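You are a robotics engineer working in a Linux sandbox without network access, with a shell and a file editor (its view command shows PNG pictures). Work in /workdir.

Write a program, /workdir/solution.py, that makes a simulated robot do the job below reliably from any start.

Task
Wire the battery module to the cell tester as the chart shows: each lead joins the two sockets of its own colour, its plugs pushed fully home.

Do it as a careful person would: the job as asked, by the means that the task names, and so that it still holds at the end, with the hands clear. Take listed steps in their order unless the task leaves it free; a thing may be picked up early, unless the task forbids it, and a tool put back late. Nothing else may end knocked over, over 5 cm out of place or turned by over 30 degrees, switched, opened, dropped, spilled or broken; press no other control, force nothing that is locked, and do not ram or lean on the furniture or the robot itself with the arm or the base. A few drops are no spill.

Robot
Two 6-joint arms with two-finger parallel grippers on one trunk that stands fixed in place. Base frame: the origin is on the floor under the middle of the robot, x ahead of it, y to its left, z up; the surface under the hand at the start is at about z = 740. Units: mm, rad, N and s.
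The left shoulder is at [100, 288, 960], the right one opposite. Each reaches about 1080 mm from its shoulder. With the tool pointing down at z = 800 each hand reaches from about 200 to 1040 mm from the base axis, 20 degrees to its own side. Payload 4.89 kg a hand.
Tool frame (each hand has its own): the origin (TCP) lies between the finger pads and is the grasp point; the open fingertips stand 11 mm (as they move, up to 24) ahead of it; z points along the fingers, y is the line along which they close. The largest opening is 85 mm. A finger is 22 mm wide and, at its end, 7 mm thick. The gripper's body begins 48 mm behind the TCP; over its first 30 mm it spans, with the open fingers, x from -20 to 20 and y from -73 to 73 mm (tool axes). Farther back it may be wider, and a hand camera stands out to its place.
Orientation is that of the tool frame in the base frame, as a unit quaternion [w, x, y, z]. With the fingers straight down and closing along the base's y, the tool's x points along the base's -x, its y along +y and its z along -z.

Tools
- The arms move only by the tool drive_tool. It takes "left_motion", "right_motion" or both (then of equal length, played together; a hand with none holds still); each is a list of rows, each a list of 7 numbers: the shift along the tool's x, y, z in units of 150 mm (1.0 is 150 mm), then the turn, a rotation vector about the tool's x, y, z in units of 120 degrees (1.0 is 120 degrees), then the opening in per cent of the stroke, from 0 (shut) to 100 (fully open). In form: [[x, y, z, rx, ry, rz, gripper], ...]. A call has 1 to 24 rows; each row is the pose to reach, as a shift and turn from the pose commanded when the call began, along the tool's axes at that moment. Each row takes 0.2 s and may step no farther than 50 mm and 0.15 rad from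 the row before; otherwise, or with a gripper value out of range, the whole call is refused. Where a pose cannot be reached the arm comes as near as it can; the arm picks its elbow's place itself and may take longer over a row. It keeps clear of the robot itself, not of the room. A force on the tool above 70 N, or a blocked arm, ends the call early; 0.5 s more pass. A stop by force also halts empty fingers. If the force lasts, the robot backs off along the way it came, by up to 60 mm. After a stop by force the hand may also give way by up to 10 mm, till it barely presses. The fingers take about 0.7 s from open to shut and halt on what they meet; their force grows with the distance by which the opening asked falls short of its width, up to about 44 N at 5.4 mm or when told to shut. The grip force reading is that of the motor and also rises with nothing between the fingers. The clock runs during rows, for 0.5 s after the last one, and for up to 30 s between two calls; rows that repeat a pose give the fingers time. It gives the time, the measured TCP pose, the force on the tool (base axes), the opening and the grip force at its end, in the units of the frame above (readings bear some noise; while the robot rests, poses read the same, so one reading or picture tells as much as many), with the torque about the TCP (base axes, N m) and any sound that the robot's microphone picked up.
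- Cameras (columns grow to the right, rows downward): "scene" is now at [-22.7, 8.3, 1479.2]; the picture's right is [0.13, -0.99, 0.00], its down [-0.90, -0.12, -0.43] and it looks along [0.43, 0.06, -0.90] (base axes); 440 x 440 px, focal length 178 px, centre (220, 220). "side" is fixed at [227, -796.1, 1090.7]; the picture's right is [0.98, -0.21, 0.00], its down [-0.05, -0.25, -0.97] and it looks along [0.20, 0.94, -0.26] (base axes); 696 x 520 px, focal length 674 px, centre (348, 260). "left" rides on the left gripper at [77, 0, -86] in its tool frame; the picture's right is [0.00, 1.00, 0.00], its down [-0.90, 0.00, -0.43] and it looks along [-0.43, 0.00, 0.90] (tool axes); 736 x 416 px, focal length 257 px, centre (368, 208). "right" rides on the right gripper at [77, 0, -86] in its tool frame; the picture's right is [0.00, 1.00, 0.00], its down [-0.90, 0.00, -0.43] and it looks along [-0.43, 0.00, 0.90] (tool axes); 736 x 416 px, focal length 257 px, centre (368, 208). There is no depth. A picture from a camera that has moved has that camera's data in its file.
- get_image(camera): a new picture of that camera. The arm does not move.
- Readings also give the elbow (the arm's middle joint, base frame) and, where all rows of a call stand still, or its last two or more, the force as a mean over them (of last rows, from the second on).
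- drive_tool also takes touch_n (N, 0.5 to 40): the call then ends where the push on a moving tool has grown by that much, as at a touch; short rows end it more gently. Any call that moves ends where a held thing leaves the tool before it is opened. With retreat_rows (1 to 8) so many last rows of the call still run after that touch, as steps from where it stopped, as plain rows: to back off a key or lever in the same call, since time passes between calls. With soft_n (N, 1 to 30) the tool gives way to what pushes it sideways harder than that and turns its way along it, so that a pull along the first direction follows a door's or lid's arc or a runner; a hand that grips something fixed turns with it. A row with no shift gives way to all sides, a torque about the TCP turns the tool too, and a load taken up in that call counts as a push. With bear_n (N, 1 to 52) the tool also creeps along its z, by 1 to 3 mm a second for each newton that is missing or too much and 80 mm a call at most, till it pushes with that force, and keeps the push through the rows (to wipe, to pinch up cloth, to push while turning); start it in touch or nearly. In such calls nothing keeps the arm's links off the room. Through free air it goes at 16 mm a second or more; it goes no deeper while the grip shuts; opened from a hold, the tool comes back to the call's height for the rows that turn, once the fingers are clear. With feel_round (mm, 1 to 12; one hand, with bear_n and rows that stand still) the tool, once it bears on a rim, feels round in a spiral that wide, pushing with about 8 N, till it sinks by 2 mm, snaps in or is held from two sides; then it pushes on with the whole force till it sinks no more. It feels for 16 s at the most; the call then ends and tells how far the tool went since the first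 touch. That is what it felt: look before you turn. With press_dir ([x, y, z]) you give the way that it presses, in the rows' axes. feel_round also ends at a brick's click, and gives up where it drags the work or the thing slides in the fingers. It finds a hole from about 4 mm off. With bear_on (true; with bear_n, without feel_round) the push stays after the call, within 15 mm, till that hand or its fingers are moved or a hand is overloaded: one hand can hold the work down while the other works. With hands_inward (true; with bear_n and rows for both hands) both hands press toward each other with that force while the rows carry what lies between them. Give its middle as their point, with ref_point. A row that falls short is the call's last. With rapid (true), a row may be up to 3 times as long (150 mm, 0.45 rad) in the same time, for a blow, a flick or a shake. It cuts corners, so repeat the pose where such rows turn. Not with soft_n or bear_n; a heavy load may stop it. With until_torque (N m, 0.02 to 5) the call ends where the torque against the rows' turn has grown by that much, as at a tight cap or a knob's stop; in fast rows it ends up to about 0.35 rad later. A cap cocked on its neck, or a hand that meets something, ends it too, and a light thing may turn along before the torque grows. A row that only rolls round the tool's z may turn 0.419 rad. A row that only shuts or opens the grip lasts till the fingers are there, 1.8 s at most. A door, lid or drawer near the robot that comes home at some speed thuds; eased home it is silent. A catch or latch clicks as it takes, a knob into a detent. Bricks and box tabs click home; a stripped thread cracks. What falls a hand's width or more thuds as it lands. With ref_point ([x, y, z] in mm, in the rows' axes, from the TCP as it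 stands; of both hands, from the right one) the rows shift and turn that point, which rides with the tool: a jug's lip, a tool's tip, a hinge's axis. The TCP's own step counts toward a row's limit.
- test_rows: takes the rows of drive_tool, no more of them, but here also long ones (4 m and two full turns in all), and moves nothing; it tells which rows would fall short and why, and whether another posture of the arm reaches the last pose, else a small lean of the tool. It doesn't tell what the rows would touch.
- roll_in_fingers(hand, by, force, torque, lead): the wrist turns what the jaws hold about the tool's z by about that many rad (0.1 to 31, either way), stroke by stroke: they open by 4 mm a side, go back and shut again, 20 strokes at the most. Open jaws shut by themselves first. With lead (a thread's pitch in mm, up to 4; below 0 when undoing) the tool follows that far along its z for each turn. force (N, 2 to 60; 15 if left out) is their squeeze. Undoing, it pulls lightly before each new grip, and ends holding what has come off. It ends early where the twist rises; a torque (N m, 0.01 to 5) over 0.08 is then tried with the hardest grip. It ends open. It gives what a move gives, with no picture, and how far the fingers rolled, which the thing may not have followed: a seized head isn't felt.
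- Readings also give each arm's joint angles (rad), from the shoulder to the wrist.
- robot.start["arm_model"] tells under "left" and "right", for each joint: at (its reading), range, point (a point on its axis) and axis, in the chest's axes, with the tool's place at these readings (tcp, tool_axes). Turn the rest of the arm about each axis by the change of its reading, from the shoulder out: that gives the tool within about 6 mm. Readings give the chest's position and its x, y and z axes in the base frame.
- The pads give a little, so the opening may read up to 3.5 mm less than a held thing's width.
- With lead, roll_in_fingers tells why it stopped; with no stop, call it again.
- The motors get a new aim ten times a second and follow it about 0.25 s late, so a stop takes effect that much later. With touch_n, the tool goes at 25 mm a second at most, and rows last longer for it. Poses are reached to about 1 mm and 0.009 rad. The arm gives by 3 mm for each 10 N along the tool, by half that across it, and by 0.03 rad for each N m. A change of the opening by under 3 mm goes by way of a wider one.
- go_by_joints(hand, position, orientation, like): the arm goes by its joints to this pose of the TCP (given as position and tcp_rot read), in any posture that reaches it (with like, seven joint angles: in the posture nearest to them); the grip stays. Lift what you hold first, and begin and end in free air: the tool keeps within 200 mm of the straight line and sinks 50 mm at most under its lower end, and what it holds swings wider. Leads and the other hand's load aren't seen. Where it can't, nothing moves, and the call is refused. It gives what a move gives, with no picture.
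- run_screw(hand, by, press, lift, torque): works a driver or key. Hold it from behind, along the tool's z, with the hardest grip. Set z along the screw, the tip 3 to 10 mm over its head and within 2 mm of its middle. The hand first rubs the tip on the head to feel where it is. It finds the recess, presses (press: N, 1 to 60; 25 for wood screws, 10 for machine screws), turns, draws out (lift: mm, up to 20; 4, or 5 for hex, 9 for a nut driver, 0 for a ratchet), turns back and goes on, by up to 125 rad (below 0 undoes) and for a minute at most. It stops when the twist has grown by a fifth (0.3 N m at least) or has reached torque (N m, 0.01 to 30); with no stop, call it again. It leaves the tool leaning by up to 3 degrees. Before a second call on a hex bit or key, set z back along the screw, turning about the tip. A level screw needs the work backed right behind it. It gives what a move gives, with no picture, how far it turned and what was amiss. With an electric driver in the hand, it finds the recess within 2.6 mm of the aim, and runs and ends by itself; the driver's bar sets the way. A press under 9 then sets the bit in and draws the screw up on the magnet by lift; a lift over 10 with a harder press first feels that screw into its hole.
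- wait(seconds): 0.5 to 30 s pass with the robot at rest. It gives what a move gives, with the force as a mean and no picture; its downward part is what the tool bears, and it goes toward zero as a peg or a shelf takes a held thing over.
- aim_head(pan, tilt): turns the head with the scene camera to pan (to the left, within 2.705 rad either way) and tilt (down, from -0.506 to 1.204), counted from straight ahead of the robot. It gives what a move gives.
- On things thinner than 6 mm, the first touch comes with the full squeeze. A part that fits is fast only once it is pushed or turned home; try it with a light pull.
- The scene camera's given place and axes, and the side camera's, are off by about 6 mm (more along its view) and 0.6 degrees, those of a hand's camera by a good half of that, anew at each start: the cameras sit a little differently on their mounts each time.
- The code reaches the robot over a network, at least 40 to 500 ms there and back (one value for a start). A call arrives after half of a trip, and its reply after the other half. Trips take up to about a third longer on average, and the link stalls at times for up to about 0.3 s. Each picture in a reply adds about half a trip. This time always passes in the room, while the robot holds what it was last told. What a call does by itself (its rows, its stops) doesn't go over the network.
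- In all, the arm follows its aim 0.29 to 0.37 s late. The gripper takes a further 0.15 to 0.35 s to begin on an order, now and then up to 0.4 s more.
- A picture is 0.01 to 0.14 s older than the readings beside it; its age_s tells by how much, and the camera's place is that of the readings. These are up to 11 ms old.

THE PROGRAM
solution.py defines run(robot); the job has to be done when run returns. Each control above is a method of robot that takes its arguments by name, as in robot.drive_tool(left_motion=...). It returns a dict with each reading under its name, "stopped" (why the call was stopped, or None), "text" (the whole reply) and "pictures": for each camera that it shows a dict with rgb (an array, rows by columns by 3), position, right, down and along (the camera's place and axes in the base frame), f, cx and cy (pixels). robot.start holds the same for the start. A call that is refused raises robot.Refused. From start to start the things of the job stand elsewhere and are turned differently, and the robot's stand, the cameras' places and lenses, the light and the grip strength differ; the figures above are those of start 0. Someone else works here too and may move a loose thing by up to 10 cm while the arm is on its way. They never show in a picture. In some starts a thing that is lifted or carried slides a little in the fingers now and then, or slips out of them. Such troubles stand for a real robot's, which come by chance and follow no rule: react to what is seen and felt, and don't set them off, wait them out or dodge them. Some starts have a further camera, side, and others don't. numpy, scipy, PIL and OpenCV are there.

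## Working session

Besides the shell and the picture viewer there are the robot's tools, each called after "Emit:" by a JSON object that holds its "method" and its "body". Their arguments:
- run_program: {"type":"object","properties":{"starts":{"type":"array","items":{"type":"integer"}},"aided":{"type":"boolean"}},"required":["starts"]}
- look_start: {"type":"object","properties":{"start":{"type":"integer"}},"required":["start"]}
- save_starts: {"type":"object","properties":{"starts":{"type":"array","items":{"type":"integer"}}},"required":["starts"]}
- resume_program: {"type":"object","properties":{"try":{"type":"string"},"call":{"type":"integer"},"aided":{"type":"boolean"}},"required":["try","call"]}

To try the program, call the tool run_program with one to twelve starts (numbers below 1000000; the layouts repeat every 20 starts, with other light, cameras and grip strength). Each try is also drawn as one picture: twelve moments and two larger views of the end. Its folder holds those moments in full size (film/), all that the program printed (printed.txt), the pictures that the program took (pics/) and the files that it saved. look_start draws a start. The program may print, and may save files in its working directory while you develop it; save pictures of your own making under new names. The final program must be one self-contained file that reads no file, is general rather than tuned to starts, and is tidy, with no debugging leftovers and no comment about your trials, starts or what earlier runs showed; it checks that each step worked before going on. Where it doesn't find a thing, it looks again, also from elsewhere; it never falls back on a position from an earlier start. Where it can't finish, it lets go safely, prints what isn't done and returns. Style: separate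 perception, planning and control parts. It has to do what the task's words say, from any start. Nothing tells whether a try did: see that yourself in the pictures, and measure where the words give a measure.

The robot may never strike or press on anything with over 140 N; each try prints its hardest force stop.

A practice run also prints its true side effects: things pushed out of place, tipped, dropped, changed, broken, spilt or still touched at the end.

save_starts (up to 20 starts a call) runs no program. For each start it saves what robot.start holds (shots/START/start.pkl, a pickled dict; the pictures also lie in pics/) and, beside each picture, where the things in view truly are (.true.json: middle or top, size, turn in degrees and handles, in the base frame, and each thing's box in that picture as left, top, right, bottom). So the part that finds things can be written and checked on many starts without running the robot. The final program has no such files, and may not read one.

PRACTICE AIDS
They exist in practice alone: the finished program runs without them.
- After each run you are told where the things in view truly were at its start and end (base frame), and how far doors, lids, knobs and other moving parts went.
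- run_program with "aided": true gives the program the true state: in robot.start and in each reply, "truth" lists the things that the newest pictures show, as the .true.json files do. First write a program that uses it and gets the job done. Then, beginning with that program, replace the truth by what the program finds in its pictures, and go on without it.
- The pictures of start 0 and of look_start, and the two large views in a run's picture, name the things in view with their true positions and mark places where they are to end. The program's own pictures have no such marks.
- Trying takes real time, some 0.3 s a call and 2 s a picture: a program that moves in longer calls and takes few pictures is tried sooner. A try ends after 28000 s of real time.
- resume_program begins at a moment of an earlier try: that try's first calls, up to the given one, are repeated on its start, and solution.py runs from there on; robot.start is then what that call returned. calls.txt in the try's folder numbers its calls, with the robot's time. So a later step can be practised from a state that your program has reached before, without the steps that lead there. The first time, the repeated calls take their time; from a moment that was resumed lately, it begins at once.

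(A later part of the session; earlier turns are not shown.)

```bash
cd /workdir && ls && ls runs | tail -15 && wc -l src/*.py && cat dev/build.sh && cat dev/chk.py
```

```text
dev
pics
runs
shots
solution.py
src
start0
013_start1015
013_start1017
013_start1019
014_start2004
014_start2005
014_start2006
014_start2007
014_start2009
014_start2012
014_start2013
014_start2015
014_start2016
014_start2017
014_start2018
014_start2019
  381 src/p1.py
  362 src/p2.py
  359 src/p3.py
  560 src/p4.py
 1662 total
cd /workdir; cat src/p1.py src/p2.py src/p3.py src/p4.py dev/harness.py > solution.py; python3 -c "import solution"; rm -rf __pycache__
# chk.py runprefix: digest of the logs
import sys,glob,re
for d in sorted(glob.glob(f'/workdir/runs/{sys.argv[1]}*'),key=lambda d:int(d.split('start')[-1])):
    L=open(d+'/out.txt').read().splitlines()
    dep=[re.findall(r'depth \w+ (\S+) (\S+)',l)[0] for l in L if ' depth ' in l][-10:]
    print('==',d.split('/')[-1],'picks',sum(' pick ' in l for l in L),'pulls',sum('] pull' in l for l in L),L[-1],'|',L[-2][:150]); print('   depths',*[a for a,b in dep],'worst misfit',max([b for a,b in dep],key=float,default=None))
    for l in L:
        sl=re.search(r'slip \((\S+) (\S+)\)',l)
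        if (sl and abs(float(sl[1]))>1.6) or re.search(r'\] !|Trying|went wrong|guess|felt|hidden|False$|Traceback|Error|File "',l) or ('moved' in l and max(abs(float(x)) for x in re.search(r'\((.*)\)',l)[1].split())>6): print('  ',l[:170])
```

```bash
cd /workdir && python3 dev/chk.py 014 2>&1 | head -250
```

```text
== 014_start2004 picks 10 pulls 2 [494] real 795 cpu 45 | [494] All five leads are wired.
   depths 19.1 17.6 17.4 17.6 17.7 18.7 16.9 17.5 17.7 17.7 worst misfit .05
   [150] pull (368 -322 745) 170 130 True (379 -323 745 .00 -.04 14.0 379 -263 .00 15.2) 100 4 False
   [282] pick blue (474 186) 1.1 .02 free (.26 .33 -.93) -.14 .03 False
   [381] pull (432 87.5 745) -18.1 inf True (397 112 744 43.0 -.63 14.0 325 131 .00 6.7) 154 4 False
== 014_start2005 picks 12 pulls 6 [593] real 1001 cpu 52 | [593] All five leads are wired.
   depths 19.2 17.6 17.2 17.6 18.0 18.8 16.8 17.8 18.1 18.0 worst misfit .05
   [280] pull (456 63.1 746) -48.2 inf True (380 62.3 741 76.8 .03 14.0 289 9.8 .00 9.2) 190 4 False
   [303] pull (457 -48.7 745) -35.0 inf True (400 -55.1 744 58.7 .21 14.0 309 -108 .00 8.8) 191 4 False
   [392] pull (462 -115 745) -25.7 inf True (408 -122 742 55.4 .13 14.0 318 -122 .00 5.5) 160 4 False
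   [414] pull (448 -3.7 746) -56.2 inf True (340 -10.2 742 110 -.10 14.0 273 -127 .00 17.0) 192 4 False
   [444] pull (376 -96.5 746) 36.2 inf True (387 -93.0 746 .00 .30 14.0 342 -93.0 .00 15.4) 100 4 False
   [455] A step went wrong: the fingers missed the lead
   [473] pull (376 -96.6 746) 35.9 inf True (336 -108 745 42.6 .26 14.0 297 -86.0 .00 15.1) 140 4 False
== 014_start2006 picks 10 pulls 5 [563] real 989 cpu 50 | [563] All five leads are wired.
   depths 19.8 16.4 18.1 18.1 18.2 18.6 16.2 18.0 18.5 18.7 worst misfit .06
   [149] pull (475 -79.3 746) -52.3 inf True (322 -58.7 741 160 .53 14.0 240 -202 .00 22.8) 185 4 False
   [310] pull (472 -48.6 745) -49.9 inf True (392 -45.9 742 82.6 -.06 14.0 276 -77.0 .00 8.5) 170 4 False
   [333] pull (472 63.3 746) -72.2 inf True (375 55.1 742 98.6 .10 14.0 269 -50.9 .00 12.9) 211 4 False
   [421] pull (460 -7.0 746) -60.3 inf True (343 28.5 742 125 -.24 14.0 237 135 .00 20.9) 202 4 False
   [445] pull (450 109 745) -45.9 inf True (388 142 741 71.1 -.58 14.0 321 259 .00 10.5) 170 4 False
== 014_start2007 picks 10 pulls 22 [646] real 1183 cpu 60 | [646] All five leads are wired.
   depths 19.8 17.3 17.3 17.6 18.2 19.6 16.8 16.6 17.7 17.6 worst misfit .06
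   [150] pull (522 -202 745) 7.3 inf True (480 -199 744 42.8 -.07 14.0 435 -199 .00 5.4) 100 4 False
   [200] A step went wrong: the pose is out of reach
   [311]   guess (583 -54.5 753 1.7)
   [320] pull (564 37.0 743) -59.3 inf True None 340 4 False
   [320] pull (564 37.0 743) -59.3 inf False None 340 4 False
   [323] pull (564 37.0 743) -59.3 inf True None 319 4 False
   [323] pull (564 37.0 743) -59.3 inf False None 319 4 False
   [323] A step went wrong: there is no free place to grip the lead
   [332]   guess (585 -56.5 751 1.6)
   [341]   guess (595 -43.8 751 1.1)
   [341] pull (595 -43.8 751) -4.3 inf True None 361 4 False
   [341] pull (595 -43.8 751) -4.3 inf False None 361 4 False
   [344] pull (595 -43.8 751) -4.3 inf True None 323 4 False
   [344] pull (595 -43.8 751) -4.3 inf False None 323 4 False
   [368] pull (589 -62.2 746) -11.6 inf True (437 -79.2 746 184 -1.2 14.0 268 -177 .00 39.0) 320 4 False
   [381] A step went wrong: stopped in row 12 (right hand): the force on the tool changed by as much as was asked; the commanded pose now lies on the row's line, as far alon
   [393] pull (468 -121 749) -4.8 inf True (397 -146 740 76.2 .37 14.0 334 -210 .00 7.8) 196 4 False
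   [416] pull (447 -4.5 747) 1.4 inf True (424 -38.1 750 42.1 .57 14.0 379 -116 .00 8.3) 116 4 False
   [504] pull (536 89.1 746) -57.4 inf True (430 91.3 742 107 .01 14.0 313 159 .00 13.3) 204 4 False
   [530] pull (494 -3.9 743) -41.6 inf True (417 24.3 741 84.9 -.28 14.0 322 120 .00 12.0) 175 4 False
== 014_start2009 picks 10 pulls 4 [541] real 873 cpu 48 | [541] All five leads are wired.
   depths 19.0 18.1 17.5 18.2 17.9 19.2 16.9 17.6 18.3 17.9 worst misfit .05
   [284] pull (441 66.3 745) -46.6 inf True (370 70.4 742 71.9 -.08 14.0 268 43.2 .00 11.3) 191 4 False
   [307] pull (436 -45.4 744) -29.1 inf True (383 -44.5 743 53.1 .07 14.0 305 -89.5 .00 8.1) 185 4 False
   [399] pull (424 -114 745) -2.9 inf True (383 -116 744 42.2 .05 14.0 323 -116 .00 3.4) 129 4 False
   [424] pull (417 -.93 746) -52.1 inf True (325 -4.3 742 93.1 -.07 14.0 250 70.0 .00 18.0) 183 4 False
== 014_start2012 picks 14 pulls 4 [653] real 1121 cpu 56 | [653] All five leads are wired.
   depths 19.5 18.0 17.2 18.5 17.8 19.3 17.4 17.0 18.0 17.8 worst misfit .05
   [149] pull (549 -117 746) -43.0 inf True (455 -76.8 743 125 -.32 14.0 338 -9.3 .00 8.4) 176 4 False
   [238] pull (532 -176 746) -15.7 inf True (479 -180 743 53.2 .10 14.0 414 -218 .00 7.1) 132 4 False
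   [375]   slip (3.1 -1.2) .02
   [375] ! the plug has slid in the fingers 12.1 (562 162 805) (-.20 .40 -.10)
   [383] A step went wrong: the plug has slid in the fingers
   [406]   slip (3.2 -1.3) .02
   [406] ! the plug has slid in the fingers 11.8 (559 162 805) (-.30 -1.3 .10)
   [414] A step went wrong: the plug has slid in the fingers
   [437]   slip (2.9 -1.2) .03
   [437] ! the plug has slid in the fingers 12.1 (560 163 805) (-.20 .20 .40)
   [445] A step went wrong: the plug has slid in the fingers
   [468]   slip (3.5 -1.3) .02
   [468] ! the plug has slid in the fingers 12.0 (561 160 805) (.30 .20 -1.1)
   [476] A step went wrong: the plug has slid in the fingers
   [499]   slip (2.4 -1.1) .02
   [518] pull (476 -103 744) -3.4 inf True (432 -100 742 44.0 -.02 14.0 380 -70.4 .00 7.3) 171 4 False
   [543] pull (476 10.7 744) -20.5 inf True (431 12.2 742 46.3 -.08 14.0 353 57.2 .00 8.0) 193 4 False
== 014_start2013 picks 12 pulls 5 [594] real 1044 cpu 60 | [594] All five leads are wired.
   depths 20.2 18.2 17.7 17.8 18.0 19.7 16.9 17.4 18.0 17.9 worst misfit .06
   [158] pull (606 -22.6 746) 31.5 inf True (566 -11.9 743 42.2 -.25 14.0 523 -.22 .00 2.3) 104 4 False
   [318] pull (510 78.5 744) 7.4 inf True (468 72.7 743 43.7 .14 14.0 410 88.3 .00 6.2) 118 4 False
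   [341] pull (494 190 746) 9.8 inf True (452 184 743 42.5 .13 14.0 409 195 .00 9.6) 100 4 False
   [429] pull (545 254 743) 9.0 4.1 True (502 251 742 43.0 .03 14.0 416 275 .00 6.8) 100 4 False
   [452] pull (547 142 745) -45.7 inf True (474 140 741 73.1 .06 14.0 373 167 .00 9.9) 176 4 False
   [523]   slip (5.1 1.5) .34
   [523] ! the plug has slid in the fingers 12.1 (598 227 806) (.60 .00 .70)
   [531] A step went wrong: the plug has slid in the fingers
== 014_start2015 picks 11 pulls 11 [643] real 1064 cpu 65 | [643] All five leads are wired.
   depths 20.3 17.3 17.9 17.9 18.4 18.7 16.8 17.6 18.0 17.8 worst misfit .05
   [125]   slip (1.7 -.11) .01
   [143] pull (463 104 745) -67.6 inf True (303 93.5 743 172 -1.0 14.0 303 274 .00 76.4) 206 4 False
   [146] pull (463 104 745) -67.6 inf True (303 93.5 743 172 -1.0 14.0 303 274 .00 76.4) 205 4 False
   [170] pull (412 146 744) -16.1 inf True (386 179 743 42.4 -.82 14.0 314 198 .00 12.8) 140 4 False
   [193] pull (463 218 746) 9.2 -4.7 True (433 247 744 42.5 -.80 14.0 342 299 .00 7.5) 122 4 False
   [272] ! again 17.2 17.4
   [358] pull (413 73.1 746) -32.0 inf True (357 68.9 744 57.1 .03 14.0 297 173 .00 14.6) 185 4 False
   [383] pull (401 -35.8 744) -8.2 inf True (361 -26.6 742 42.7 -.21 14.0 309 -56.6 .00 8.9) 161 4 False
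   [443] pull (361 -70.6 746) 36.6 inf True (326 -48.1 745 42.3 -.64 14.0 318 -19.2 .00 8.7) 100 4 False
   [502] pull (408 -103 746) -3.3 inf True (366 -99.4 745 42.1 -.09 14.0 306 -99.4 .00 4.0) 127 4 False
   [525] pull (416 8.8 746) -39.3 inf True (323 15.7 743 94.4 -.19 14.0 249 89.9 .00 26.2) 172 4 False
== 014_start2016 picks 10 pulls 4 [541] real 1021 cpu 51 | [541] All five leads are wired.
   depths 20.5 17.5 17.8 17.6 17.9 19.5 16.8 17.2 17.6 17.7 worst misfit .07
   [222] pull (543 99.8 745) -49.7 inf True (469 110 741 75.9 -.12 14.0 378 162 .00 8.4) 166 4 False
   [245] pull (577 207 744) 5.4 inf True (536 217 741 42.8 -.28 14.0 431 217 .00 7.5) 100 4 False
   [403] pull (580 -51.1 746) -68.6 inf True (484 -52.9 741 102 -.01 14.0 367 -120 .00 11.4) 218 4 False
   [427] pull (550 46.1 746) -51.9 inf True (478 19.4 742 79.4 .24 14.0 393 -65.5 .00 10.3) 184 4 False
== 014_start2017 picks 10 pulls 5 [557] real 950 cpu 52 | [557] All five leads are wired.
   depths 20.2 17.3 17.4 17.6 17.9 19.9 16.8 17.4 17.8 18.1 worst misfit .06
   [146] pull (420 152 745) -26.4 inf True (366 161 744 55.7 -.16 14.0 291 161 .00 7.3) 155 4 False
   [169] pull (438 262 745) 19.5 5.0 True (397 268 744 42.4 -.16 14.0 310 245 .00 7.9) 100 4 False
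   [327] pull (409 114 746) -13.9 inf True (367 109 743 42.5 .11 14.0 302 147 .00 11.4) 153 4 False
   [352] pull (421 3.9 745) -5.7 inf True (380 .47 744 42.2 .08 14.0 320 .47 .00 9.0) 146 4 False
   [442] pull (396 44.7 746) -33.2 inf True (337 53.3 744 61.0 -.14 14.0 292 131 .00 12.6) 180 4 False
== 014_start2018 picks 11 pulls 5 [586] real 968 cpu 52 | [586] All five leads are wired.
   depths 19.6 17.8 17.4 17.5 17.7 19.3 17.4 17.4 17.9 18.0 worst misfit .05
   [203]   felt (19.8 .24 1.3) (-1.1 -.20 .30)
   [290] pull (405 12.5 745) 4.0 inf True (303 22.3 741 104 -.13 14.0 260 64.8 .00 12.1) 150 4 False
   [313] pull (416 124 745) -28.1 inf True (364 131 743 53.7 -.23 14.0 304 235 .00 12.5) 175 4 False
   [375] pull (360 28.3 745) 53.6 inf True (329 55.1 745 42.2 -.78 14.0 317 98.6 .00 7.2) 100 4 False
   [436] pull (463 -131 746) 2.3 inf True (422 -115 744 44.3 -.32 14.0 365 -99.6 .00 3.5) 100 4 False
   [459]   guess (442 -13.4 748 -.31)
   [468] pull (494 -23.2 744) -58.7 inf True (340 20.4 742 171 -.11 14.0 242 -149 .00 28.4) 238 4 False
== 014_start2019 picks 10 pulls 6 [581] real 966 cpu 51 | [581] All five leads are wired.
   depths 20.0 17.7 17.4 17.7 17.4 19.5 16.7 17.2 18.0 17.9 worst misfit .05
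   [127]   slip (2.1 1.1) .02
   [145] pull (477 -171 745) -59.7 inf True (380 -158 741 99.7 -.16 14.0 264 -189 .00 11.9) 193 4 False
   [169] pull (464 -282 746) -10.8 inf True (415 -277 743 49.2 -.04 14.0 340 -277 .00 5.2) 107 4 False
   [328] pull (487 122 745) 10.9 -1.3 True (439 130 744 49.1 -.14 14.0 361 175 .00 7.6) 134 4 False
   [351] pull (460 12.7 745) -68.9 inf True (365 24.6 740 97.1 -.13 14.0 261 84.6 .00 11.2) 188 4 False
   [444] pull (462 -134 746) -56.7 inf True (376 -129 742 93.0 -.05 14.0 272 -189 .00 10.6) 178 4 False
   [467] pull (451 -31.3 747) -60.9 inf True (365 -53.3 742 94.4 .11 14.0 269 -149 .00 12.2) 193 4 False
```

```bash
cd /workdir && cat src/p1.py
```

```text
"""Wire the battery module to the cell tester with five banana-plug leads.

The hand cameras are calibrated on the socket rows. Then, lead by lead, the bench is surveyed from
three places, plugs that lie under finished cables are drawn out by their own cable, and each plug
is picked up, pushed home and looked at. Lengths are in mm, angles in rad, forces in N.
"""
import itertools
from copy import copy
from dataclasses import dataclass, replace
from functools import cached_property

import cv2
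import numpy as np
from scipy.ndimage import map_coordinates
from scipy.optimize import least_squares
from scipy.sparse.csgraph import dijkstra
from scipy.spatial import cKDTree
from scipy.spatial.transform import Rotation

COLOURS = ("black", "blue", "green", "yellow", "red")
DEVICES = ("module", "tester")
UP = np.array([0.0, 0.0, 1.0])
BENCH_Z = 740.0

SOCKET_HEIGHT = 45.0
SOCKET_PITCH = 40.0
DISC_RADIUS = 12.5
DEVICE_SIZE = np.array([120.0, 230.0, 115.0])

# Places along a plug, from the middle of its body toward the pin.
BODY_HALF = np.array([14.0, 6.0, 6.0])
PIN_TIP = 33.5
RELIEF_END = -25.0
HOME_DEPTH = 19.0
LEAD_LENGTH = 400.0

FINGER_REACH = 23.9
FINGER_HALF_WIDTH = 11.0


# ------------------------------------------------------------------------------------------------
# Geometry
# ------------------------------------------------------------------------------------------------

def heading(yaw):
    return np.array([np.cos(yaw), np.sin(yaw), 0.0])


def leftward(yaw):
    return np.array([-np.sin(yaw), np.cos(yaw), 0.0])


def level_axes(yaw):
    return np.column_stack([heading(yaw), leftward(yaw), UP])


def pitched_axes(yaw, pitch):
    return Rotation.from_euler("ZY", [yaw, -pitch]).as_matrix()


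def tool_axes(yaw=0.0, tilt=0.0, roll=0.0):
    """Fingers down and leaning toward the heading by tilt, with the camera on the near side."""
    return Rotation.from_euler("ZXY", [yaw, roll, -tilt]).as_matrix() @ np.diag([-1.0, 1.0, -1.0])


def bearing(vector):
    return float(np.arctan2(vector[1], vector[0]))


def wrap(angle):
    return (angle + np.pi) % (2 * np.pi) - np.pi


def hand_yaw(axes):
    return wrap(bearing(axes[:, 1]) - np.pi / 2)


def ramp(x, zero, one):
    return np.clip((x - zero) / (one - zero), 0.0, 1.0)


def lattice(*ranges):
    return np.stack(np.meshgrid(*ranges, indexing="ij"), -1)


def circle(count):
    angles = np.arange(count) * 2 * np.pi / count
    return np.column_stack([np.cos(angles), np.sin(angles)])


def level_ring(count):
    return np.pad(circle(count), ((0, 0), (0, 1)))


# ------------------------------------------------------------------------------------------------
# Perception: pictures
# ------------------------------------------------------------------------------------------------

def sample(image, pixels):
    if image.ndim == 2:
        return map_coordinates(image, [pixels[..., 1], pixels[..., 0]], order=1, mode="nearest")
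    return np.stack([sample(image[..., k], pixels) for k in range(image.shape[2])], -1)


def disc_kernel(radius):
    return cv2.getStructuringElement(cv2.MORPH_ELLIPSE, (2 * radius + 1, 2 * radius + 1))


def colour_maps(smooth):
    """For each pixel, from 0 to 1, how well it matches each lead colour, white and the blue mat."""
    hue, saturation, value = cv2.split(cv2.cvtColor(smooth / 255, cv2.COLOR_RGB2HSV))
    matlike = (abs(hue - 210) < 25) & (saturation > 0.12) & (saturation < 0.6) & (value > 0.25)
    mat = np.median(smooth[matlike], 0) if matlike.sum() > 500 else np.array([100.0, 130.0, 160.0])
    r, g, b = cv2.split((smooth + 4) / (mat + 4).astype(np.float32))

    def hued(middle, width, pale):
        off = abs((hue - middle + 180) % 360 - 180)
        return (ramp(off, width + 8, width - 8) * ramp(saturation, pale - 0.1, pale + 0.1)
                * ramp(value, 0.06, 0.14))

    maps = {"red": hued(355, 25, 0.36), "yellow": hued(54, 22, 0.33), "green": hued(140, 32, 0.3)}
    maps["blue"] = hued(221, 18, 0.4) * ramp(g / b, 0.89, 0.7) * ramp(b, 0.3, 0.45)
    coloured = np.max(list(maps.values()), 0)
    chroma = (smooth.max(2) - smooth.min(2)) / float(max(mat[2] - mat[0], 30.0))
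    fringe = cv2.dilate(np.maximum(maps["red"], maps["yellow"]), disc_kernel(2))
    maps["black"] = ramp(b, 0.7, 0.45) * ramp(chroma, 0.65, 0.35) * (1 - fringe)
    light = np.minimum(np.maximum(g, b), 1.1)
    groove = ramp(light / cv2.morphologyEx(light, cv2.MORPH_CLOSE, disc_kernel(4)), 0.8, 0.62)
    maps["black"] = np.maximum(maps["black"], groove * (1 - cv2.dilate(coloured, disc_kernel(2))))
    maps["white"] = ramp(saturation, 0.36, 0.24) * ramp(r, 0.6, 0.85)
    bluish = ramp(abs(hue - 210), 45, 30) * ramp(saturation, 0.06, 0.12) * ramp(r / b, 1.4, 1.3)
    maps["mat"] = bluish * (1 - maps["blue"]) * (1 - maps["black"])
    maps["dull"] = (1 - maps["mat"]) * (1 - coloured) * ramp(b, 0.85, 0.75)
    return maps


class View:
    """A hand camera's picture with its pose. mount: the camera's shift and turn in its own axes."""

    def __init__(self, picture, mount=None):
        self.smooth = cv2.GaussianBlur(np.asarray(picture["rgb"], np.float32), (0, 0), 0.7)
        self.size = np.array(self.smooth.shape[1::-1])
        self.f = float(picture["f"])
        self.middle = np.array([picture["cx"], picture["cy"]]) - 0.5
        self.given_position = np.array(picture["position"], float)
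        axes = np.array([picture[k] for k in ("right", "down", "along")], float).T
        self.given_axes = Rotation.from_matrix(axes).as_matrix()
        self.set_mount(np.zeros(6) if mount is None else mount)
        self.hidden = np.zeros(self.smooth.shape[:2], bool)

    def set_mount(self, mount):
        self.position = self.given_position + self.given_axes @ mount[:3]
        self.axes = self.given_axes @ Rotation.from_rotvec(mount[3:]).as_matrix()

    def hide(self, points):
        """Disregard what the convex hull of these points covers."""
        mask = np.zeros(self.hidden.shape, np.uint8)
        outline = cv2.convexHull(self.project(points).astype(np.float32))
        cv2.fillConvexPoly(mask, np.round(outline).astype(np.int32), 1)
        self.hidden = self.hidden | (cv2.dilate(mask, disc_kernel(1)) > 0)

    def without(self, points):
        view = copy(self)
        view.hide(points)
        return view

    def hide_gripper(self, tcp, tool, gap):
        pad, tip = gap / 2, 24.0 - 13.0 * (gap / 85.0) ** 2
        parts = ((11.5, (pad, tip), (pad + 8, tip), (pad, tip - 45), (pad + 17, tip - 38)),
                 (19.5, (pad + 3, tip - 40), (pad + 13, tip - 40), (8, -66), (22, -66)),
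                 (14.0, (pad + 22, tip - 45), (pad + 31, tip - 47), (66, -64), (20, -64)),
                 (20.0, (0, -55), (24, -55), (0, -70), (40, -70)))
        for (half_width, *profile), sign in itertools.product(parts, (-1, 1)):
            corners = [[x, sign * y, z] for x in (-half_width, half_width) for y, z in profile]
            self.hide(tcp + np.array(corners) @ tool.T)

    @cached_property
    def maps(self):
        return colour_maps(self.smooth)

    @cached_property
    def colours(self):
        return np.dstack([self.maps[colour] for colour in COLOURS])

    @cached_property
    def widened_colours(self):
        return cv2.dilate(self.colours, disc_kernel(1))

    @cached_property
    def scale(self):
        """Each pixel's width on the bench."""
        pixels = np.moveaxis(np.indices(self.hidden.shape)[::-1], 0, -1)
        return self.depth(self.at_height(pixels, BENCH_Z)) / self.f

    def inset(self, mask):
        """How far inside the mask each pixel is, in mm on the bench."""
        return cv2.distanceTransform(mask.astype(np.uint8), cv2.DIST_L2, 5) * self.scale

    def bulk(self, name):
        """Where a map shows things that are too large for a plug."""
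        core = np.uint8(self.inset((self.maps[name] > 0.4) & ~self.hidden) > 6)
        _, labels, boxes, middles = cv2.connectedComponentsWithStats(core)
        small = boxes[:, 2:4].max(1) * sample(self.scale, np.nan_to_num(middles)) < 58
        return self.inset(small[labels] | (core == 0)) < 11

    @cached_property
    def clutter(self):
        """Where trays, tools and other dark things show."""
        return self.bulk("dull")

    def depth(self, points):
        return (np.asarray(points) - self.position) @ self.axes[:, 2]

    def project(self, points):
        local = (np.asarray(points) - self.position) @ self.axes
        return self.middle + self.f * local[..., :2] / np.maximum(local[..., 2:], 1.0)

    def at_height(self, pixels, z):
        flat = (np.asarray(pixels, float) - self.middle) / self.f
        rays = np.concatenate([flat, np.ones_like(flat[..., :1])], -1) @ self.axes.T
        return self.position + rays * ((z - self.position[2]) / np.minimum(rays[..., 2], -0.05))[..., None]

    def read(self, image, points):
        """The image's values where the points appear, and which of the points are in sight."""
        pixels = np.round(self.project(points)).astype(int)
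        column, row = np.moveaxis(np.clip(pixels, 0, self.size - 1), -1, 0)
        seen = (column == pixels[..., 0]) & (row == pixels[..., 1]) & ~self.hidden[row, column]
        return image[row, column], seen


# ------------------------------------------------------------------------------------------------
# Perception: socket rows
# ------------------------------------------------------------------------------------------------

@dataclass
class Panel:
    """A device's front: its middle socket, the way a plug goes in, and the colours from the left."""
    centre: np.ndarray
    yaw: float
    order: tuple

    def socket(self, colour):
        return self.centre + (2 - self.order.index(colour)) * SOCKET_PITCH * leftward(self.yaw)

    def on_face(self, colour, offsets):
        """Points on the front, given to the left of and above a socket."""
        return self.socket(colour) + offsets @ level_axes(self.yaw).T[1:]

    def covers(self, points, margin):
        """Which points lie in the device, grown by a margin."""
        ahead, aside, above = np.moveaxis((points - self.centre) @ level_axes(self.yaw), -1, 0)
        depth, width, height = DEVICE_SIZE
        return ((ahead > -margin) & (ahead < depth + margin) & (abs(aside) < width / 2 + margin)
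                & (above < height - SOCKET_HEIGHT + margin))


def find_panels(view, level):
    """Rows of five differently coloured discs on white, at the sockets' height."""
    cell = 2.0
    grid = lattice(view.position[0] + np.arange(40.0, 560.0, cell),
                   view.position[1] + np.arange(-450.0, 450.0, cell), [level])[:, :, 0]

    def on_ring(name, radius, degrees):
        image = (view.maps[name] * ~view.hidden).astype(np.float32)
        rings = [view.project(grid + radius * np.array([0, np.cos(a), np.sin(a)])) for a in np.radians(degrees)]
        return np.mean([cv2.remap(image, ring.astype(np.float32), None, cv2.INTER_LINEAR) for ring in rings], 0)

    def row_match(image, yaw):
        shifts = [k * SOCKET_PITCH / cell * leftward(yaw) for k in range(-2, 3)]
        return sum(cv2.warpAffine(image, np.array([[1, 0, s[1]], [0, 1, s[0]]]), image.shape[1::-1])
                   for s in shifts)

    discs = np.dstack([on_ring(colour, 9.5, range(0, 360, 45)) for colour in COLOURS])
    discs *= on_ring("white", 16.0, [-45, -10, 25, 155, 190, 225])[..., None]
    yaws = np.radians(np.arange(-36, 37, 2))
    rows = np.array([row_match(discs.max(2), yaw) for yaw in yaws])
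    panels = []
    for _ in range(4):
        k, i, j = np.unravel_index(rows.argmax(), rows.shape)
        rows[:, np.linalg.norm(grid - grid[i, j], axis=-1) < 170] = 0
        sockets = grid[i, j] + np.outer(2 - np.arange(5), SOCKET_PITCH * leftward(yaws[k]))
        match = sample(discs, ((sockets - grid[0, 0]) / cell)[:, 1::-1])
        order = max(itertools.permutations(range(5)), key=lambda p: match[range(5), p].sum())
        if match[range(5), order].min() > 0.25 and match[range(5), order].mean() > 0.45:
            panels.append(Panel(grid[i, j].copy(), yaws[k], tuple(COLOURS[c] for c in order)))
    return panels


def locate_disc(view, panel, colour, search, least):
    """Pixel of a socket's middle, from the rim of its disc; None if too little of the rim shows."""
    spokes = circle(72)
    radii = np.arange(DISC_RADIUS - search - 1.5, DISC_RADIUS + search + 1.5, 0.1)
    points = panel.on_face(colour, spokes[:, None] * radii[:, None])
    own, in_sight = view.read(view.maps[colour], points)
    seen = in_sight.all(1)
    good = seen & (own[:, 0] > 0.4)
    if good.mean() < least:
        return None
    shades = sample(view.smooth, view.project(points))
    disc, ends = np.median(shades[good, 0], 0), shades[seen, -1]
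    face = np.median(ends[ends.min(1) >= np.median(ends.min(1))], 0)
    if face.min() < disc.min() + 15:
        return None
    share = (shades - disc) @ (face - disc) / np.sum((face - disc) ** 2)
    first, spoke = np.argmax(share > 0.5, 1), np.arange(len(spokes))
    good &= (first > 0) & (share[spoke, np.minimum(first + 12, len(radii) - 1)] > 0.7)
    if good.mean() < least:
        return None
    low, high = share[spoke, first - 1][good], share[spoke, first][good]
    rim = spokes[good] * (radii[first[good]] - 0.1 * (high - 0.5) / (high - low))[:, None]
    fit = least_squares(lambda c: np.r_[np.hypot(*(rim - c[:2]).T) - c[2], c[2] - DISC_RADIUS],
                        [0, 0, DISC_RADIUS], loss="cauchy", f_scale=0.25)
    if np.sum(abs(fit.fun) < 0.45) < least * len(spokes) or abs(fit.x[2] - DISC_RADIUS) > 1.2:
        return None
    return view.project(panel.on_face(colour, fit.x[:2]))


def sight_discs(views, panel, search, least):
    sightings = [(view, colour, locate_disc(view, panel, colour, search, least))
                 for view in views for colour in COLOURS]
    return [s for s in sightings if s[2] is not None]


def disc_misses(panel, sightings):
    return np.concatenate([view.project(panel.socket(colour)) - pixel for view, colour, pixel in sightings])


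def calibrate(views, panel):
    """The camera's true mount and the panel's pose from several views of its discs, or None."""
    def apply(x):
        for view in views:
            view.set_mount(x[4:])
        return Panel(x[:3].copy(), x[3], panel.order)

    def residuals(x):
        return np.r_[disc_misses(apply(x), sightings), x[4:7] * 0.03, x[7:] * 25, (x[2] - panel.centre[2]) * 0.01]

    x = np.r_[panel.centre, panel.yaw, np.zeros(6)]
    for search in (6, 6, 3, 2):
        sightings = sight_discs(views, apply(x), search, 0.65)
        if len(sightings) < 4:
            return None
        fit = least_squares(residuals, x, loss="soft_l1", f_scale=0.3, x_scale="jac")
        x = fit.x
    print("calibration", len(sightings), x.round(4), np.sqrt(np.mean(fit.fun ** 2)).round(3))  # dev
    if len(sightings) < 3 * len(views) or np.sqrt(np.mean(fit.fun ** 2)) > 0.5:
        return None
    return x[4:], apply(x)


def track_panel(views, panel):
    """The panel's pose as these views show it; None if its discs aren't near where they were."""
    def shifted(x):
        return Panel(panel.centre + [x[0], x[1], 0], panel.yaw + x[2], panel.order)

    x = np.zeros(3)
    for search in (5, 5, 2):
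        sightings = sight_discs(views, shifted(x), search, 0.36)
        if not sightings:
            return None
        fit = least_squares(lambda x: np.r_[disc_misses(shifted(x), sightings), x * [0.05, 0.05, 8]], x,
                            loss="soft_l1", f_scale=0.3, x_scale=[1, 1, 0.02])
        x = fit.x
    enough = len({colour for _, colour, _ in sightings}) >= 2
    return shifted(x) if enough and np.median(abs(fit.fun)) < 0.8 else None


def search_panel(view, panel):
    """The row of sockets in a picture that is like this panel and nearest to it, or None."""
    alike = [found for found in find_panels(view, panel.centre[2]) if found.order == panel.order]
    return min(alike, key=lambda found: np.linalg.norm(found.centre - panel.centre), default=None)


def follow_panel(views, panel):
    """Like track_panel, but searches the pictures if the device has been moved."""
    found = track_panel(views, panel)
    for view in views:
        if found is None:
            rough = search_panel(view, panel)
            found = rough and track_panel(views, rough)
    return found
```

```bash
cd /workdir && cat src/p2.py
```

```text
# ------------------------------------------------------------------------------------------------
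# Perception: plugs and cables
# ------------------------------------------------------------------------------------------------

@dataclass(eq=False)
class Plug:
    """A plug's pose; its first axis points to the pin. misfit is near 0 for a clear sighting."""
    colour: str
    centre: np.ndarray
    axes: np.ndarray
    misfit: float = 0.0

    @property
    def yaw(self):
        return bearing(self.axes[:, 0])

    @property
    def pitch(self):
        return float(np.arcsin(self.axes[2, 0]))

    @property
    def is_guess(self):
        return self.misfit >= 1

    def point(self, along):
        return self.centre + along * self.axes[:, 0]

    def place(self, part):
        return self.centre + part @ self.axes.T

    def moved(self, step):
        turn = Rotation.from_rotvec(step[3:]).as_matrix()
        return Plug(self.colour, self.centre + self.axes @ step[:3], self.axes @ turn)


def rounded_box(half, radius):
    signs = np.array(list(itertools.product((-1, 1), repeat=3)))
    bulges = np.vstack([np.eye(3), (1 - np.eye(3)) / np.sqrt(2)])
    return np.vstack([signs * (half - radius + radius * bulge) for bulge in bulges])


def turned_part(*stations):
    return np.array([[along, *(radius * spoke)] for along, radius in stations for spoke in circle(12)])


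BODY = rounded_box(BODY_HALF, 1.2)
RELIEF = turned_part((-BODY_HALF[0], 4.5), (RELIEF_END, 2.6))
STUB = turned_part((RELIEF_END, 1.8), (RELIEF_END - 14, 1.8))

# How far a fit may shift a plug along, across and up, roll, pitch and yaw it, and widen its outline.
ANY_POSE = (50, 50, 50, 0.15, 1, 2, 0.7)
SAME_HEIGHT = (50, 50, 0, 0, 0, 2, 0.7)
IN_FINGERS = (20, 1, 0, 0, 0, 0, 0.7)
IN_SOCKET = (20, 1, 0, 0, 0, 0, 0)


def outline_distance(view, points, pixels):
    """Signed distance in pixels to the outline of the points' convex hull; negative inside."""
    flat = view.project(points)
    hull = flat[cv2.convexHull(flat.astype(np.float32), returnPoints=False)[:, 0]]
    edges = np.roll(hull, -1, 0) - hull
    normals = edges[:, ::-1] * [1, -1] / (np.linalg.norm(edges, axis=1, keepdims=True) + 1e-9)
    return (pixels @ normals.T - np.sum(normals * hull, 1)).max(-1)


def plug_distance(view, plug, pixels, parts=(BODY, RELIEF, STUB)):
    return np.min([outline_distance(view, plug.place(part), pixels) for part in parts], 0)


def plug_cover(view, plug, pixels, bloom):
    """How much of each pixel the plug covers, if blur widens its outline by bloom."""
    return 0.5 - 0.5 * np.tanh((plug_distance(view, plug, pixels) - bloom) / 1.2)


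def plug_evidence(view, plug, margin):
    """The pixels round a plug, how much each has its colour, and how much each counts."""
    reach = margin * view.f / max(view.depth(plug.centre), 40.0)
    flat = view.project(plug.place(np.vstack([BODY, RELIEF])))
    low, high = np.clip([flat.min(0) - reach, flat.max(0) + reach + 1], 0, view.size).astype(int)
    pixels = lattice(np.arange(low[0], high[0]), np.arange(low[1], high[1])).reshape(-1, 2)
    pixels = pixels[~view.hidden[pixels[:, 1], pixels[:, 0]]]
    pixels = pixels[plug_distance(view, plug, pixels, (BODY, RELIEF)) < reach]
    own = view.maps[plug.colour][pixels[:, 1], pixels[:, 0]]
    others = [colour != plug.colour for colour in COLOURS]
    foreign = view.widened_colours[pixels[:, 1], pixels[:, 0]][:, others].max(1)
    return pixels, own, 1 - 0.8 * foreign * (1 - own)


def fit_plug(views, plug, spread, margins=(6.0, 3.5)):
    """Fit a plug's outline to its colour in the views; None if it is out of sight."""
    spread = np.array(spread, float)
    free = spread > 0
    step = np.zeros(7)

    def residuals(x):
        step[free] = x
        trial = plug.moved(step[:6])
        misses = [(plug_cover(view, trial, pixels, step[6]) - own) * weight
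                  for view, pixels, own, weight in evidence]
        return np.concatenate(misses + [x / spread[free]])

    for margin in margins:
        evidence = [(view, *plug_evidence(view, plug.moved(step[:6]), margin)) for view in views]
        evidence = [e for e in evidence if len(e[1]) > 80]
        if not evidence:
            return None
        scale = np.array([1, 1, 1, 0.05, 0.05, 0.05, 0.3])[free]
        step[free] = least_squares(residuals, step[free], x_scale=scale, max_nfev=12, ftol=1e-3).x
    found = plug.moved(step[:6])
    wrong = area = 3.0
    for view, pixels, own, weight in evidence:
        cover = plug_cover(view, found, pixels, np.clip(step[6], -0.6, 1.2))
        wrong += np.sum(((cover - own) * weight) ** 2)
        area += np.sum(cover * weight ** 2)
    return replace(found, misfit=wrong / area)


def resting_pose(plug, bench_z):
    """A plug that seems to be within a few mm of the bench is taken to rest on it."""
    raised = plug.centre[2] - BODY_HALF[2] - bench_z
    pitch = plug.pitch if raised > 1.0 and abs(plug.pitch) > 0.11 else 0.0
    gap = raised - max(BODY_HALF[0] * abs(pitch), -PIN_TIP * pitch - 5)
    return plug if gap > 3.5 else Plug(plug.colour, plug.centre - gap * UP, pitched_axes(plug.yaw, pitch))


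def pin_contrast(views, plug):
    """How much greyer than the blue mat beside it the place of the pin is."""
    def greyness(view, aside):
        line = plug.place(lattice(np.arange(22.0, 32.0, 1.5), [aside], [0.0]).reshape(-1, 3))
        r, _, b = (sample(view.smooth, view.project(line)) + 5).T
        return np.median(np.log(r / b))

    return np.median([max(greyness(view, aside) for aside in (-1, 0, 1)) - min(greyness(view, -5), greyness(view, 5))
                      for view in views])


def seated_plug(panel, colour, depth=HOME_DEPTH):
    """A plug whose tip is that far inside its socket."""
    return Plug(colour, panel.socket(colour) + (depth - PIN_TIP) * heading(panel.yaw), level_axes(panel.yaw))


def plug_depth(views, panel, colour):
    """How far the plug in a socket is pushed in: 0 if there is none, None if it can't be told."""
    views = [view.without(panel.on_face(colour, (DISC_RADIUS + 1.5) * circle(24))) for view in views]
    fits = [fit_plug(views, seated_plug(panel, colour, depth), IN_SOCKET) for depth in (HOME_DEPTH, 9.0)]
    plug = min((fit for fit in fits if fit is not None), key=lambda fit: fit.misfit, default=None)
    if plug is None:
        return None
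    depth = float((plug.point(PIN_TIP) - panel.socket(colour)) @ heading(panel.yaw))
    print("  depth", colour, depth, plug.misfit)  # dev
    if plug.misfit > 0.5 or not 2 < depth < HOME_DEPTH + 5:
        return 0.0
    return depth if plug.misfit < 0.25 else None


def slip_in_hand(view, expected):
    """How far a held plug's rear end is from where it should be, lengthwise and to the left."""
    view = view.without(expected.place(lattice([2.0, 60.0], [-14.0, 14.0], [6.0]).reshape(-1, 3)))
    seen = fit_plug([view], expected, IN_FINGERS)
    if seen is not None: print("  slip", (seen.centre - expected.centre) @ expected.axes[:, :2], seen.misfit)  # dev
    if seen is None or seen.misfit > 0.45:
        return np.inf, np.inf
    return (seen.centre - expected.centre) @ expected.axes[:, :2]


def front_edge(views, middle):
    """The x of the bench's near edge, where the blue of the mat ends."""
    grid = middle + lattice(np.arange(-400.0, -180, 2), np.arange(-260.0, 261, 10), [-SOCKET_HEIGHT])[:, :, 0]
    steps = 0.0
    for view in views:
        shades, seen = view.read(view.smooth + 10, grid)
        blueness = np.log(shades[..., 2] / shades[..., 0])
        steps = steps + np.sum((blueness[6:] - blueness[:-6]) * (seen[6:] & seen[:-6]), 1)
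    return float(grid[np.convolve(steps, np.ones(5), "same").argmax() + 3, 0, 0])


def chain_lengths(points, start):
    """The way from start to each point, going from point to point and shunning gaps."""
    tree = cKDTree(np.vstack([start, points]))
    links = tree.sparse_distance_matrix(tree, 40.0, output_type="coo_matrix").tocsr()
    links.data += 0.02 * np.maximum(links.data - 6, 0) ** 2 + 1e-6
    return dijkstra(links, indices=0)[1:]


class Survey:
    """What several views from different places show of the space in front of the devices."""

    def __init__(self, views, panels, bench_z, edge):
        self.views, self.panels, self.bench_z, self.edge = list(views), list(panels), bench_z, edge
        self._clouds = {}

    def _shades(self, points):
        """By view, point and colour: the match; 1 where the view doesn't show the point."""
        shades, seen = map(np.array, zip(*(view.read(view.colours, points) for view in self.views)))
        return np.where(seen[..., None], shades, 1.0), seen

    def occupied(self, points, colours=COLOURS):
        """Where all views but one show one of the colours, and the last some lead's colour."""
        shades, _ = self._shades(points)
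        own = np.sort(shades[..., [COLOURS.index(colour) for colour in colours]], 0)[1].max(-1, initial=0)
        return np.minimum(own, shades.max(-1).min(0)) > 0.5

    def cluttered(self, points):
        """Where there is some large dark thing, or may be for all that the views show."""
        clutter, seen = map(np.array, zip(*(view.read(view.clutter, points) for view in self.views)))
        return (clutter | ~seen).all(0)

    def blocked(self, points, colours=COLOURS):
        return self.occupied(points, colours) | self.cluttered(points)

    def on_mat(self, points):
        """Which points are over bare mat."""
        points = points * (1 - UP) + self.bench_z * UP
        bare = np.max([np.multiply(*view.read(view.maps["mat"], points)) for view in self.views], 0) > 0.5
        return bare & (points[..., 0] > self.edge)

    def cloud(self, colour):
        """Points of a lead in space, and its half thickness at each."""
        if colour not in self._clouds:
            views = self.views[:3]
            bulks = [view.clutter if colour == "black" else view.bulk(colour) for view in views]
            points, radii = map(np.concatenate, zip(*(self._triangulate(view, colour, bulk)
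                                                      for view, bulk in zip(views, bulks))))
            _, kept = np.unique(np.round(points / 2.5), axis=0, return_index=True)
            bulky = sum(np.multiply(*view.read(bulk, points[kept])) for view, bulk in zip(views, bulks))
            self._clouds[colour] = points[kept[bulky < 2]], radii[kept[bulky < 2]]
        return self._clouds[colour]

    def _triangulate(self, view, colour, bulk):
        own = ((view.maps[colour] > 0.4) & ~view.hidden & ~bulk).astype(np.uint8)
        bridged = cv2.morphologyEx(own, cv2.MORPH_CLOSE, disc_kernel(3)) & (view.colours.max(2) > 0.3)
        inset = cv2.distanceTransform(own | bridged, cv2.DIST_L2, 5)
        rows, columns = np.nonzero(own & (inset >= cv2.dilate(inset, disc_kernel(1)) - 0.5) & (view.scale < 2.2))
        pixels = np.column_stack([columns, rows])
        heights = self.bench_z + np.arange(-9.0, 66.0, 1.5)[:, None]
        shades, seen = self._shades(view.at_height(pixels, heights))
        shades = np.maximum(shades[..., COLOURS.index(colour)], 0.3 * shades.max(-1))
        score = np.where(seen, shades, 0.5).prod(0) * (seen.sum(0) > 1)
        score = cv2.GaussianBlur(score, (1, 5), 0) if len(pixels) else score
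        weights = score ** 2 * (score > 0.6 * score.max(0)) * (abs(heights - heights[score.argmax(0), 0]) < 24)
        z = (weights * heights).sum(0) / (weights.sum(0) + 1e-9)
        points = view.at_height(pixels, z)
        good = (score.max(0) > 0.25) & (z > self.bench_z - 4) & self._in_work_area(points)
        good &= (points[:, 0] > self.edge + 6) | (colour != "black")
        return points[good], ((inset - 0.5)[rows, columns] * view.depth(points) / view.f)[good]

    def _in_work_area(self, points):
        """In front of the devices or beside them, but neither on nor between them."""
        ahead, aside, above = np.moveaxis([(points - p.centre) @ level_axes(p.yaw) for p in self.panels], -1, 0)
        return (((ahead < -22 - above / 3) | (abs(aside) > DEVICE_SIZE[1] / 2 + 25)).all(0)
                & ((ahead > -420) & (ahead < 110) & (abs(aside) < 450)).any(0))

    def loose_plugs(self, colour):
        """The plugs of a colour that are in no socket, the clearest first."""
        points = self.cloud(colour)[0]
        seated = [seated_plug(panel, colour) for panel in self.panels]
        fits = [self._plug_at(colour, lump, points[np.linalg.norm(points - lump, axis=1) < 30])
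                for lump in self._lumps(colour)[:5]]
        likely = []
        for fit in sorted((fit for fit in fits if fit is not None and fit.misfit < 0.4), key=lambda fit: fit.misfit):
            in_socket = any(np.linalg.norm((fit.centre - plug.centre) * [1, 1, 2]) < 55 for plug in seated)
            if not in_socket and all(np.linalg.norm(fit.centre - other.centre) > 13 for other in likely):
                likely.append(fit)
        return [plug for plug in likely if self._is_lead_end(plug, seated + likely)]

    def _is_lead_end(self, plug, others):
        """Tell a plug from other things of its colour by the bench round it and the cable that leaves it."""
        ring = plug.centre + 26 * level_ring(24)
        bare = [np.multiply(*view.read(np.maximum(view.maps["mat"], view.maps["white"]), ring)) for view in self.views]
        cable, along = self.trace(plug)
        near = cable[along < (LEAD_LENGTH if plug.misfit < 0.1 else 150)]
        if np.max(bare, 0).mean() < 0.55 or self._beside_mat(near).sum() < 20:
            return False
        far = cable[along > 0.7 * LEAD_LENGTH]
        joined = any((np.linalg.norm(far - other.point(RELIEF_END), axis=1) < 25).any() for other in others)
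        if plug.centre[0] < self.edge + 12 or (plug.colour == "black" and not joined):
            return plug.misfit < 0.12
        return joined or plug.misfit < 0.3

    def _beside_mat(self, points):
        """Which points have the mat on both sides."""
        return self.on_mat(points[:, None] + 12 * level_ring(8)).reshape(-1, 2, 4).all(1).sum(1) > 1

    def _lumps(self, colour):
        """Places where a lead is thicker than its cable, the most pluglike first."""
        points, radii = self.cloud(colour)
        thick = radii > 3.6
        for panel in self.panels:
            thick &= np.linalg.norm(points - seated_plug(panel, colour).centre, axis=1) > 24
        lumps = []
        while thick.any():
            centre = points[thick][radii[thick].argmax()]
            for _ in range(2):
                members = thick & (np.linalg.norm(points - centre, axis=1) < 20)
                centre = points[members].mean(0)
            thick &= ~members
            distances = np.linalg.norm(points - centre, axis=1)
            around = (distances > 28) & (distances < 90)
            cable, clutter = np.sum(around & (radii < 3)), np.sum(around & (radii > 4.5))
            if members.sum() >= 3:
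                lumps.append((2 * min(members.sum(), 25) + min(cable, 30) - 0.3 * clutter, centre))
        return [centre for _, centre in sorted(lumps, key=lambda lump: -lump[0])]

    def _plug_at(self, colour, centre, points):
        axis = np.linalg.svd(points - points.mean(0), full_matrices=False)[2][0]
        fits = []
        for pin in (axis, -axis):
            axes = pitched_axes(bearing(pin), np.arcsin(pin[2]))
            fit = fit_plug(self.views, Plug(colour, centre + 2 * pin, axes), ANY_POSE)
            if fit is not None and fit.centre[2] > self.bench_z:
                fits.append(replace(fit, misfit=fit.misfit + 0.08 * ramp(pin_contrast(self.views, fit), 0.14, 0.04)))
        return min(fits, key=lambda fit: fit.misfit + 0.06 * self._runs_on(fit), default=None)

    def _runs_on(self, plug):
        """Whether the lead goes on beyond a plug's pin rather than behind the plug."""
        points = self.cloud(plug.colour)[0]
        ahead, behind = (np.sum(np.linalg.norm(points - plug.point(along), axis=1) < 22) for along in (55, -55))
        return ahead > behind

    def trace(self, plug):
        """Points of a plug's cable and how far along it each one lies, the nearest first."""
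        points = self.cloud(plug.colour)[0]
        along = chain_lengths(points, plug.point(RELIEF_END)) - RELIEF_END
        kept = (along < 1.5 * LEAD_LENGTH) & (np.linalg.norm(points - plug.centre, axis=1) > 24)
        order = np.argsort(along[kept])
        return points[kept][order], along[kept][order]

    def strands(self, colour):
        """The points of a lead's cable that have the mat beside them or hang over the edge."""
        points, radii = self.cloud(colour)
        overhanging = (points[:, 0] < self.edge + 12) & (colour != "black")
        return points[(radii < 3.6) & (self._beside_mat(points) | overhanging)]

    def far_end(self, plug):
        """A guess at a lead's other plug, where its cable is last seen; None if too little shows."""
        points, along = self.trace(plug)
        length = min(along.max(initial=0), 1.1 * LEAD_LENGTH)
        last = abs(along - length) < 45
        if length < 0.3 * LEAD_LENGTH or last.sum() < 5 or self._beside_mat(points).sum() < 60:
            return None
        slope, end = np.polyfit(along[last] - length, points[last], 1)
        return Plug(plug.colour, end, level_axes(bearing(slope)), misfit=1.0)

    def hidden_plug(self, colour, known):
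        """A guess at a plug that doesn't show: of the cable's bare ends, the nearest to the devices."""
        points = self.strands(colour)
        seeds = [Plug(colour, point, np.eye(3)) for point in points[::len(points) // 12 + 1]]
        ends = [end for end in map(self.far_end, known + seeds) if end is not None
                and all(np.linalg.norm(end.centre - plug.point(15.0)) > 50 for plug in known)]
        return max(ends, key=lambda end: end.centre[0], default=None)

    def lies_over(self, upper, lower):
        """Whether one lead's cable crosses over another's."""
        a, b = self.strands(upper), self.strands(lower)
        if not len(a) or not len(b):
            return False
        a_gaps, b_gaps = cKDTree(b[:, :2]).query(a[:, :2])[0], cKDTree(a[:, :2]).query(b[:, :2])[0]
        a, b = a[a_gaps < 14], b[b_gaps < 14]
        a_gaps.min() < 5 and min(len(a), len(b)) > 10 and print("  cross", upper, lower, a_gaps.min(), len(a), np.median(a[:, 2]) - np.median(b[:, 2]))  # dev
        return a_gaps.min() < 5 and min(len(a), len(b)) > 30 and np.median(a[:, 2]) > np.median(b[:, 2]) + 0.5
```

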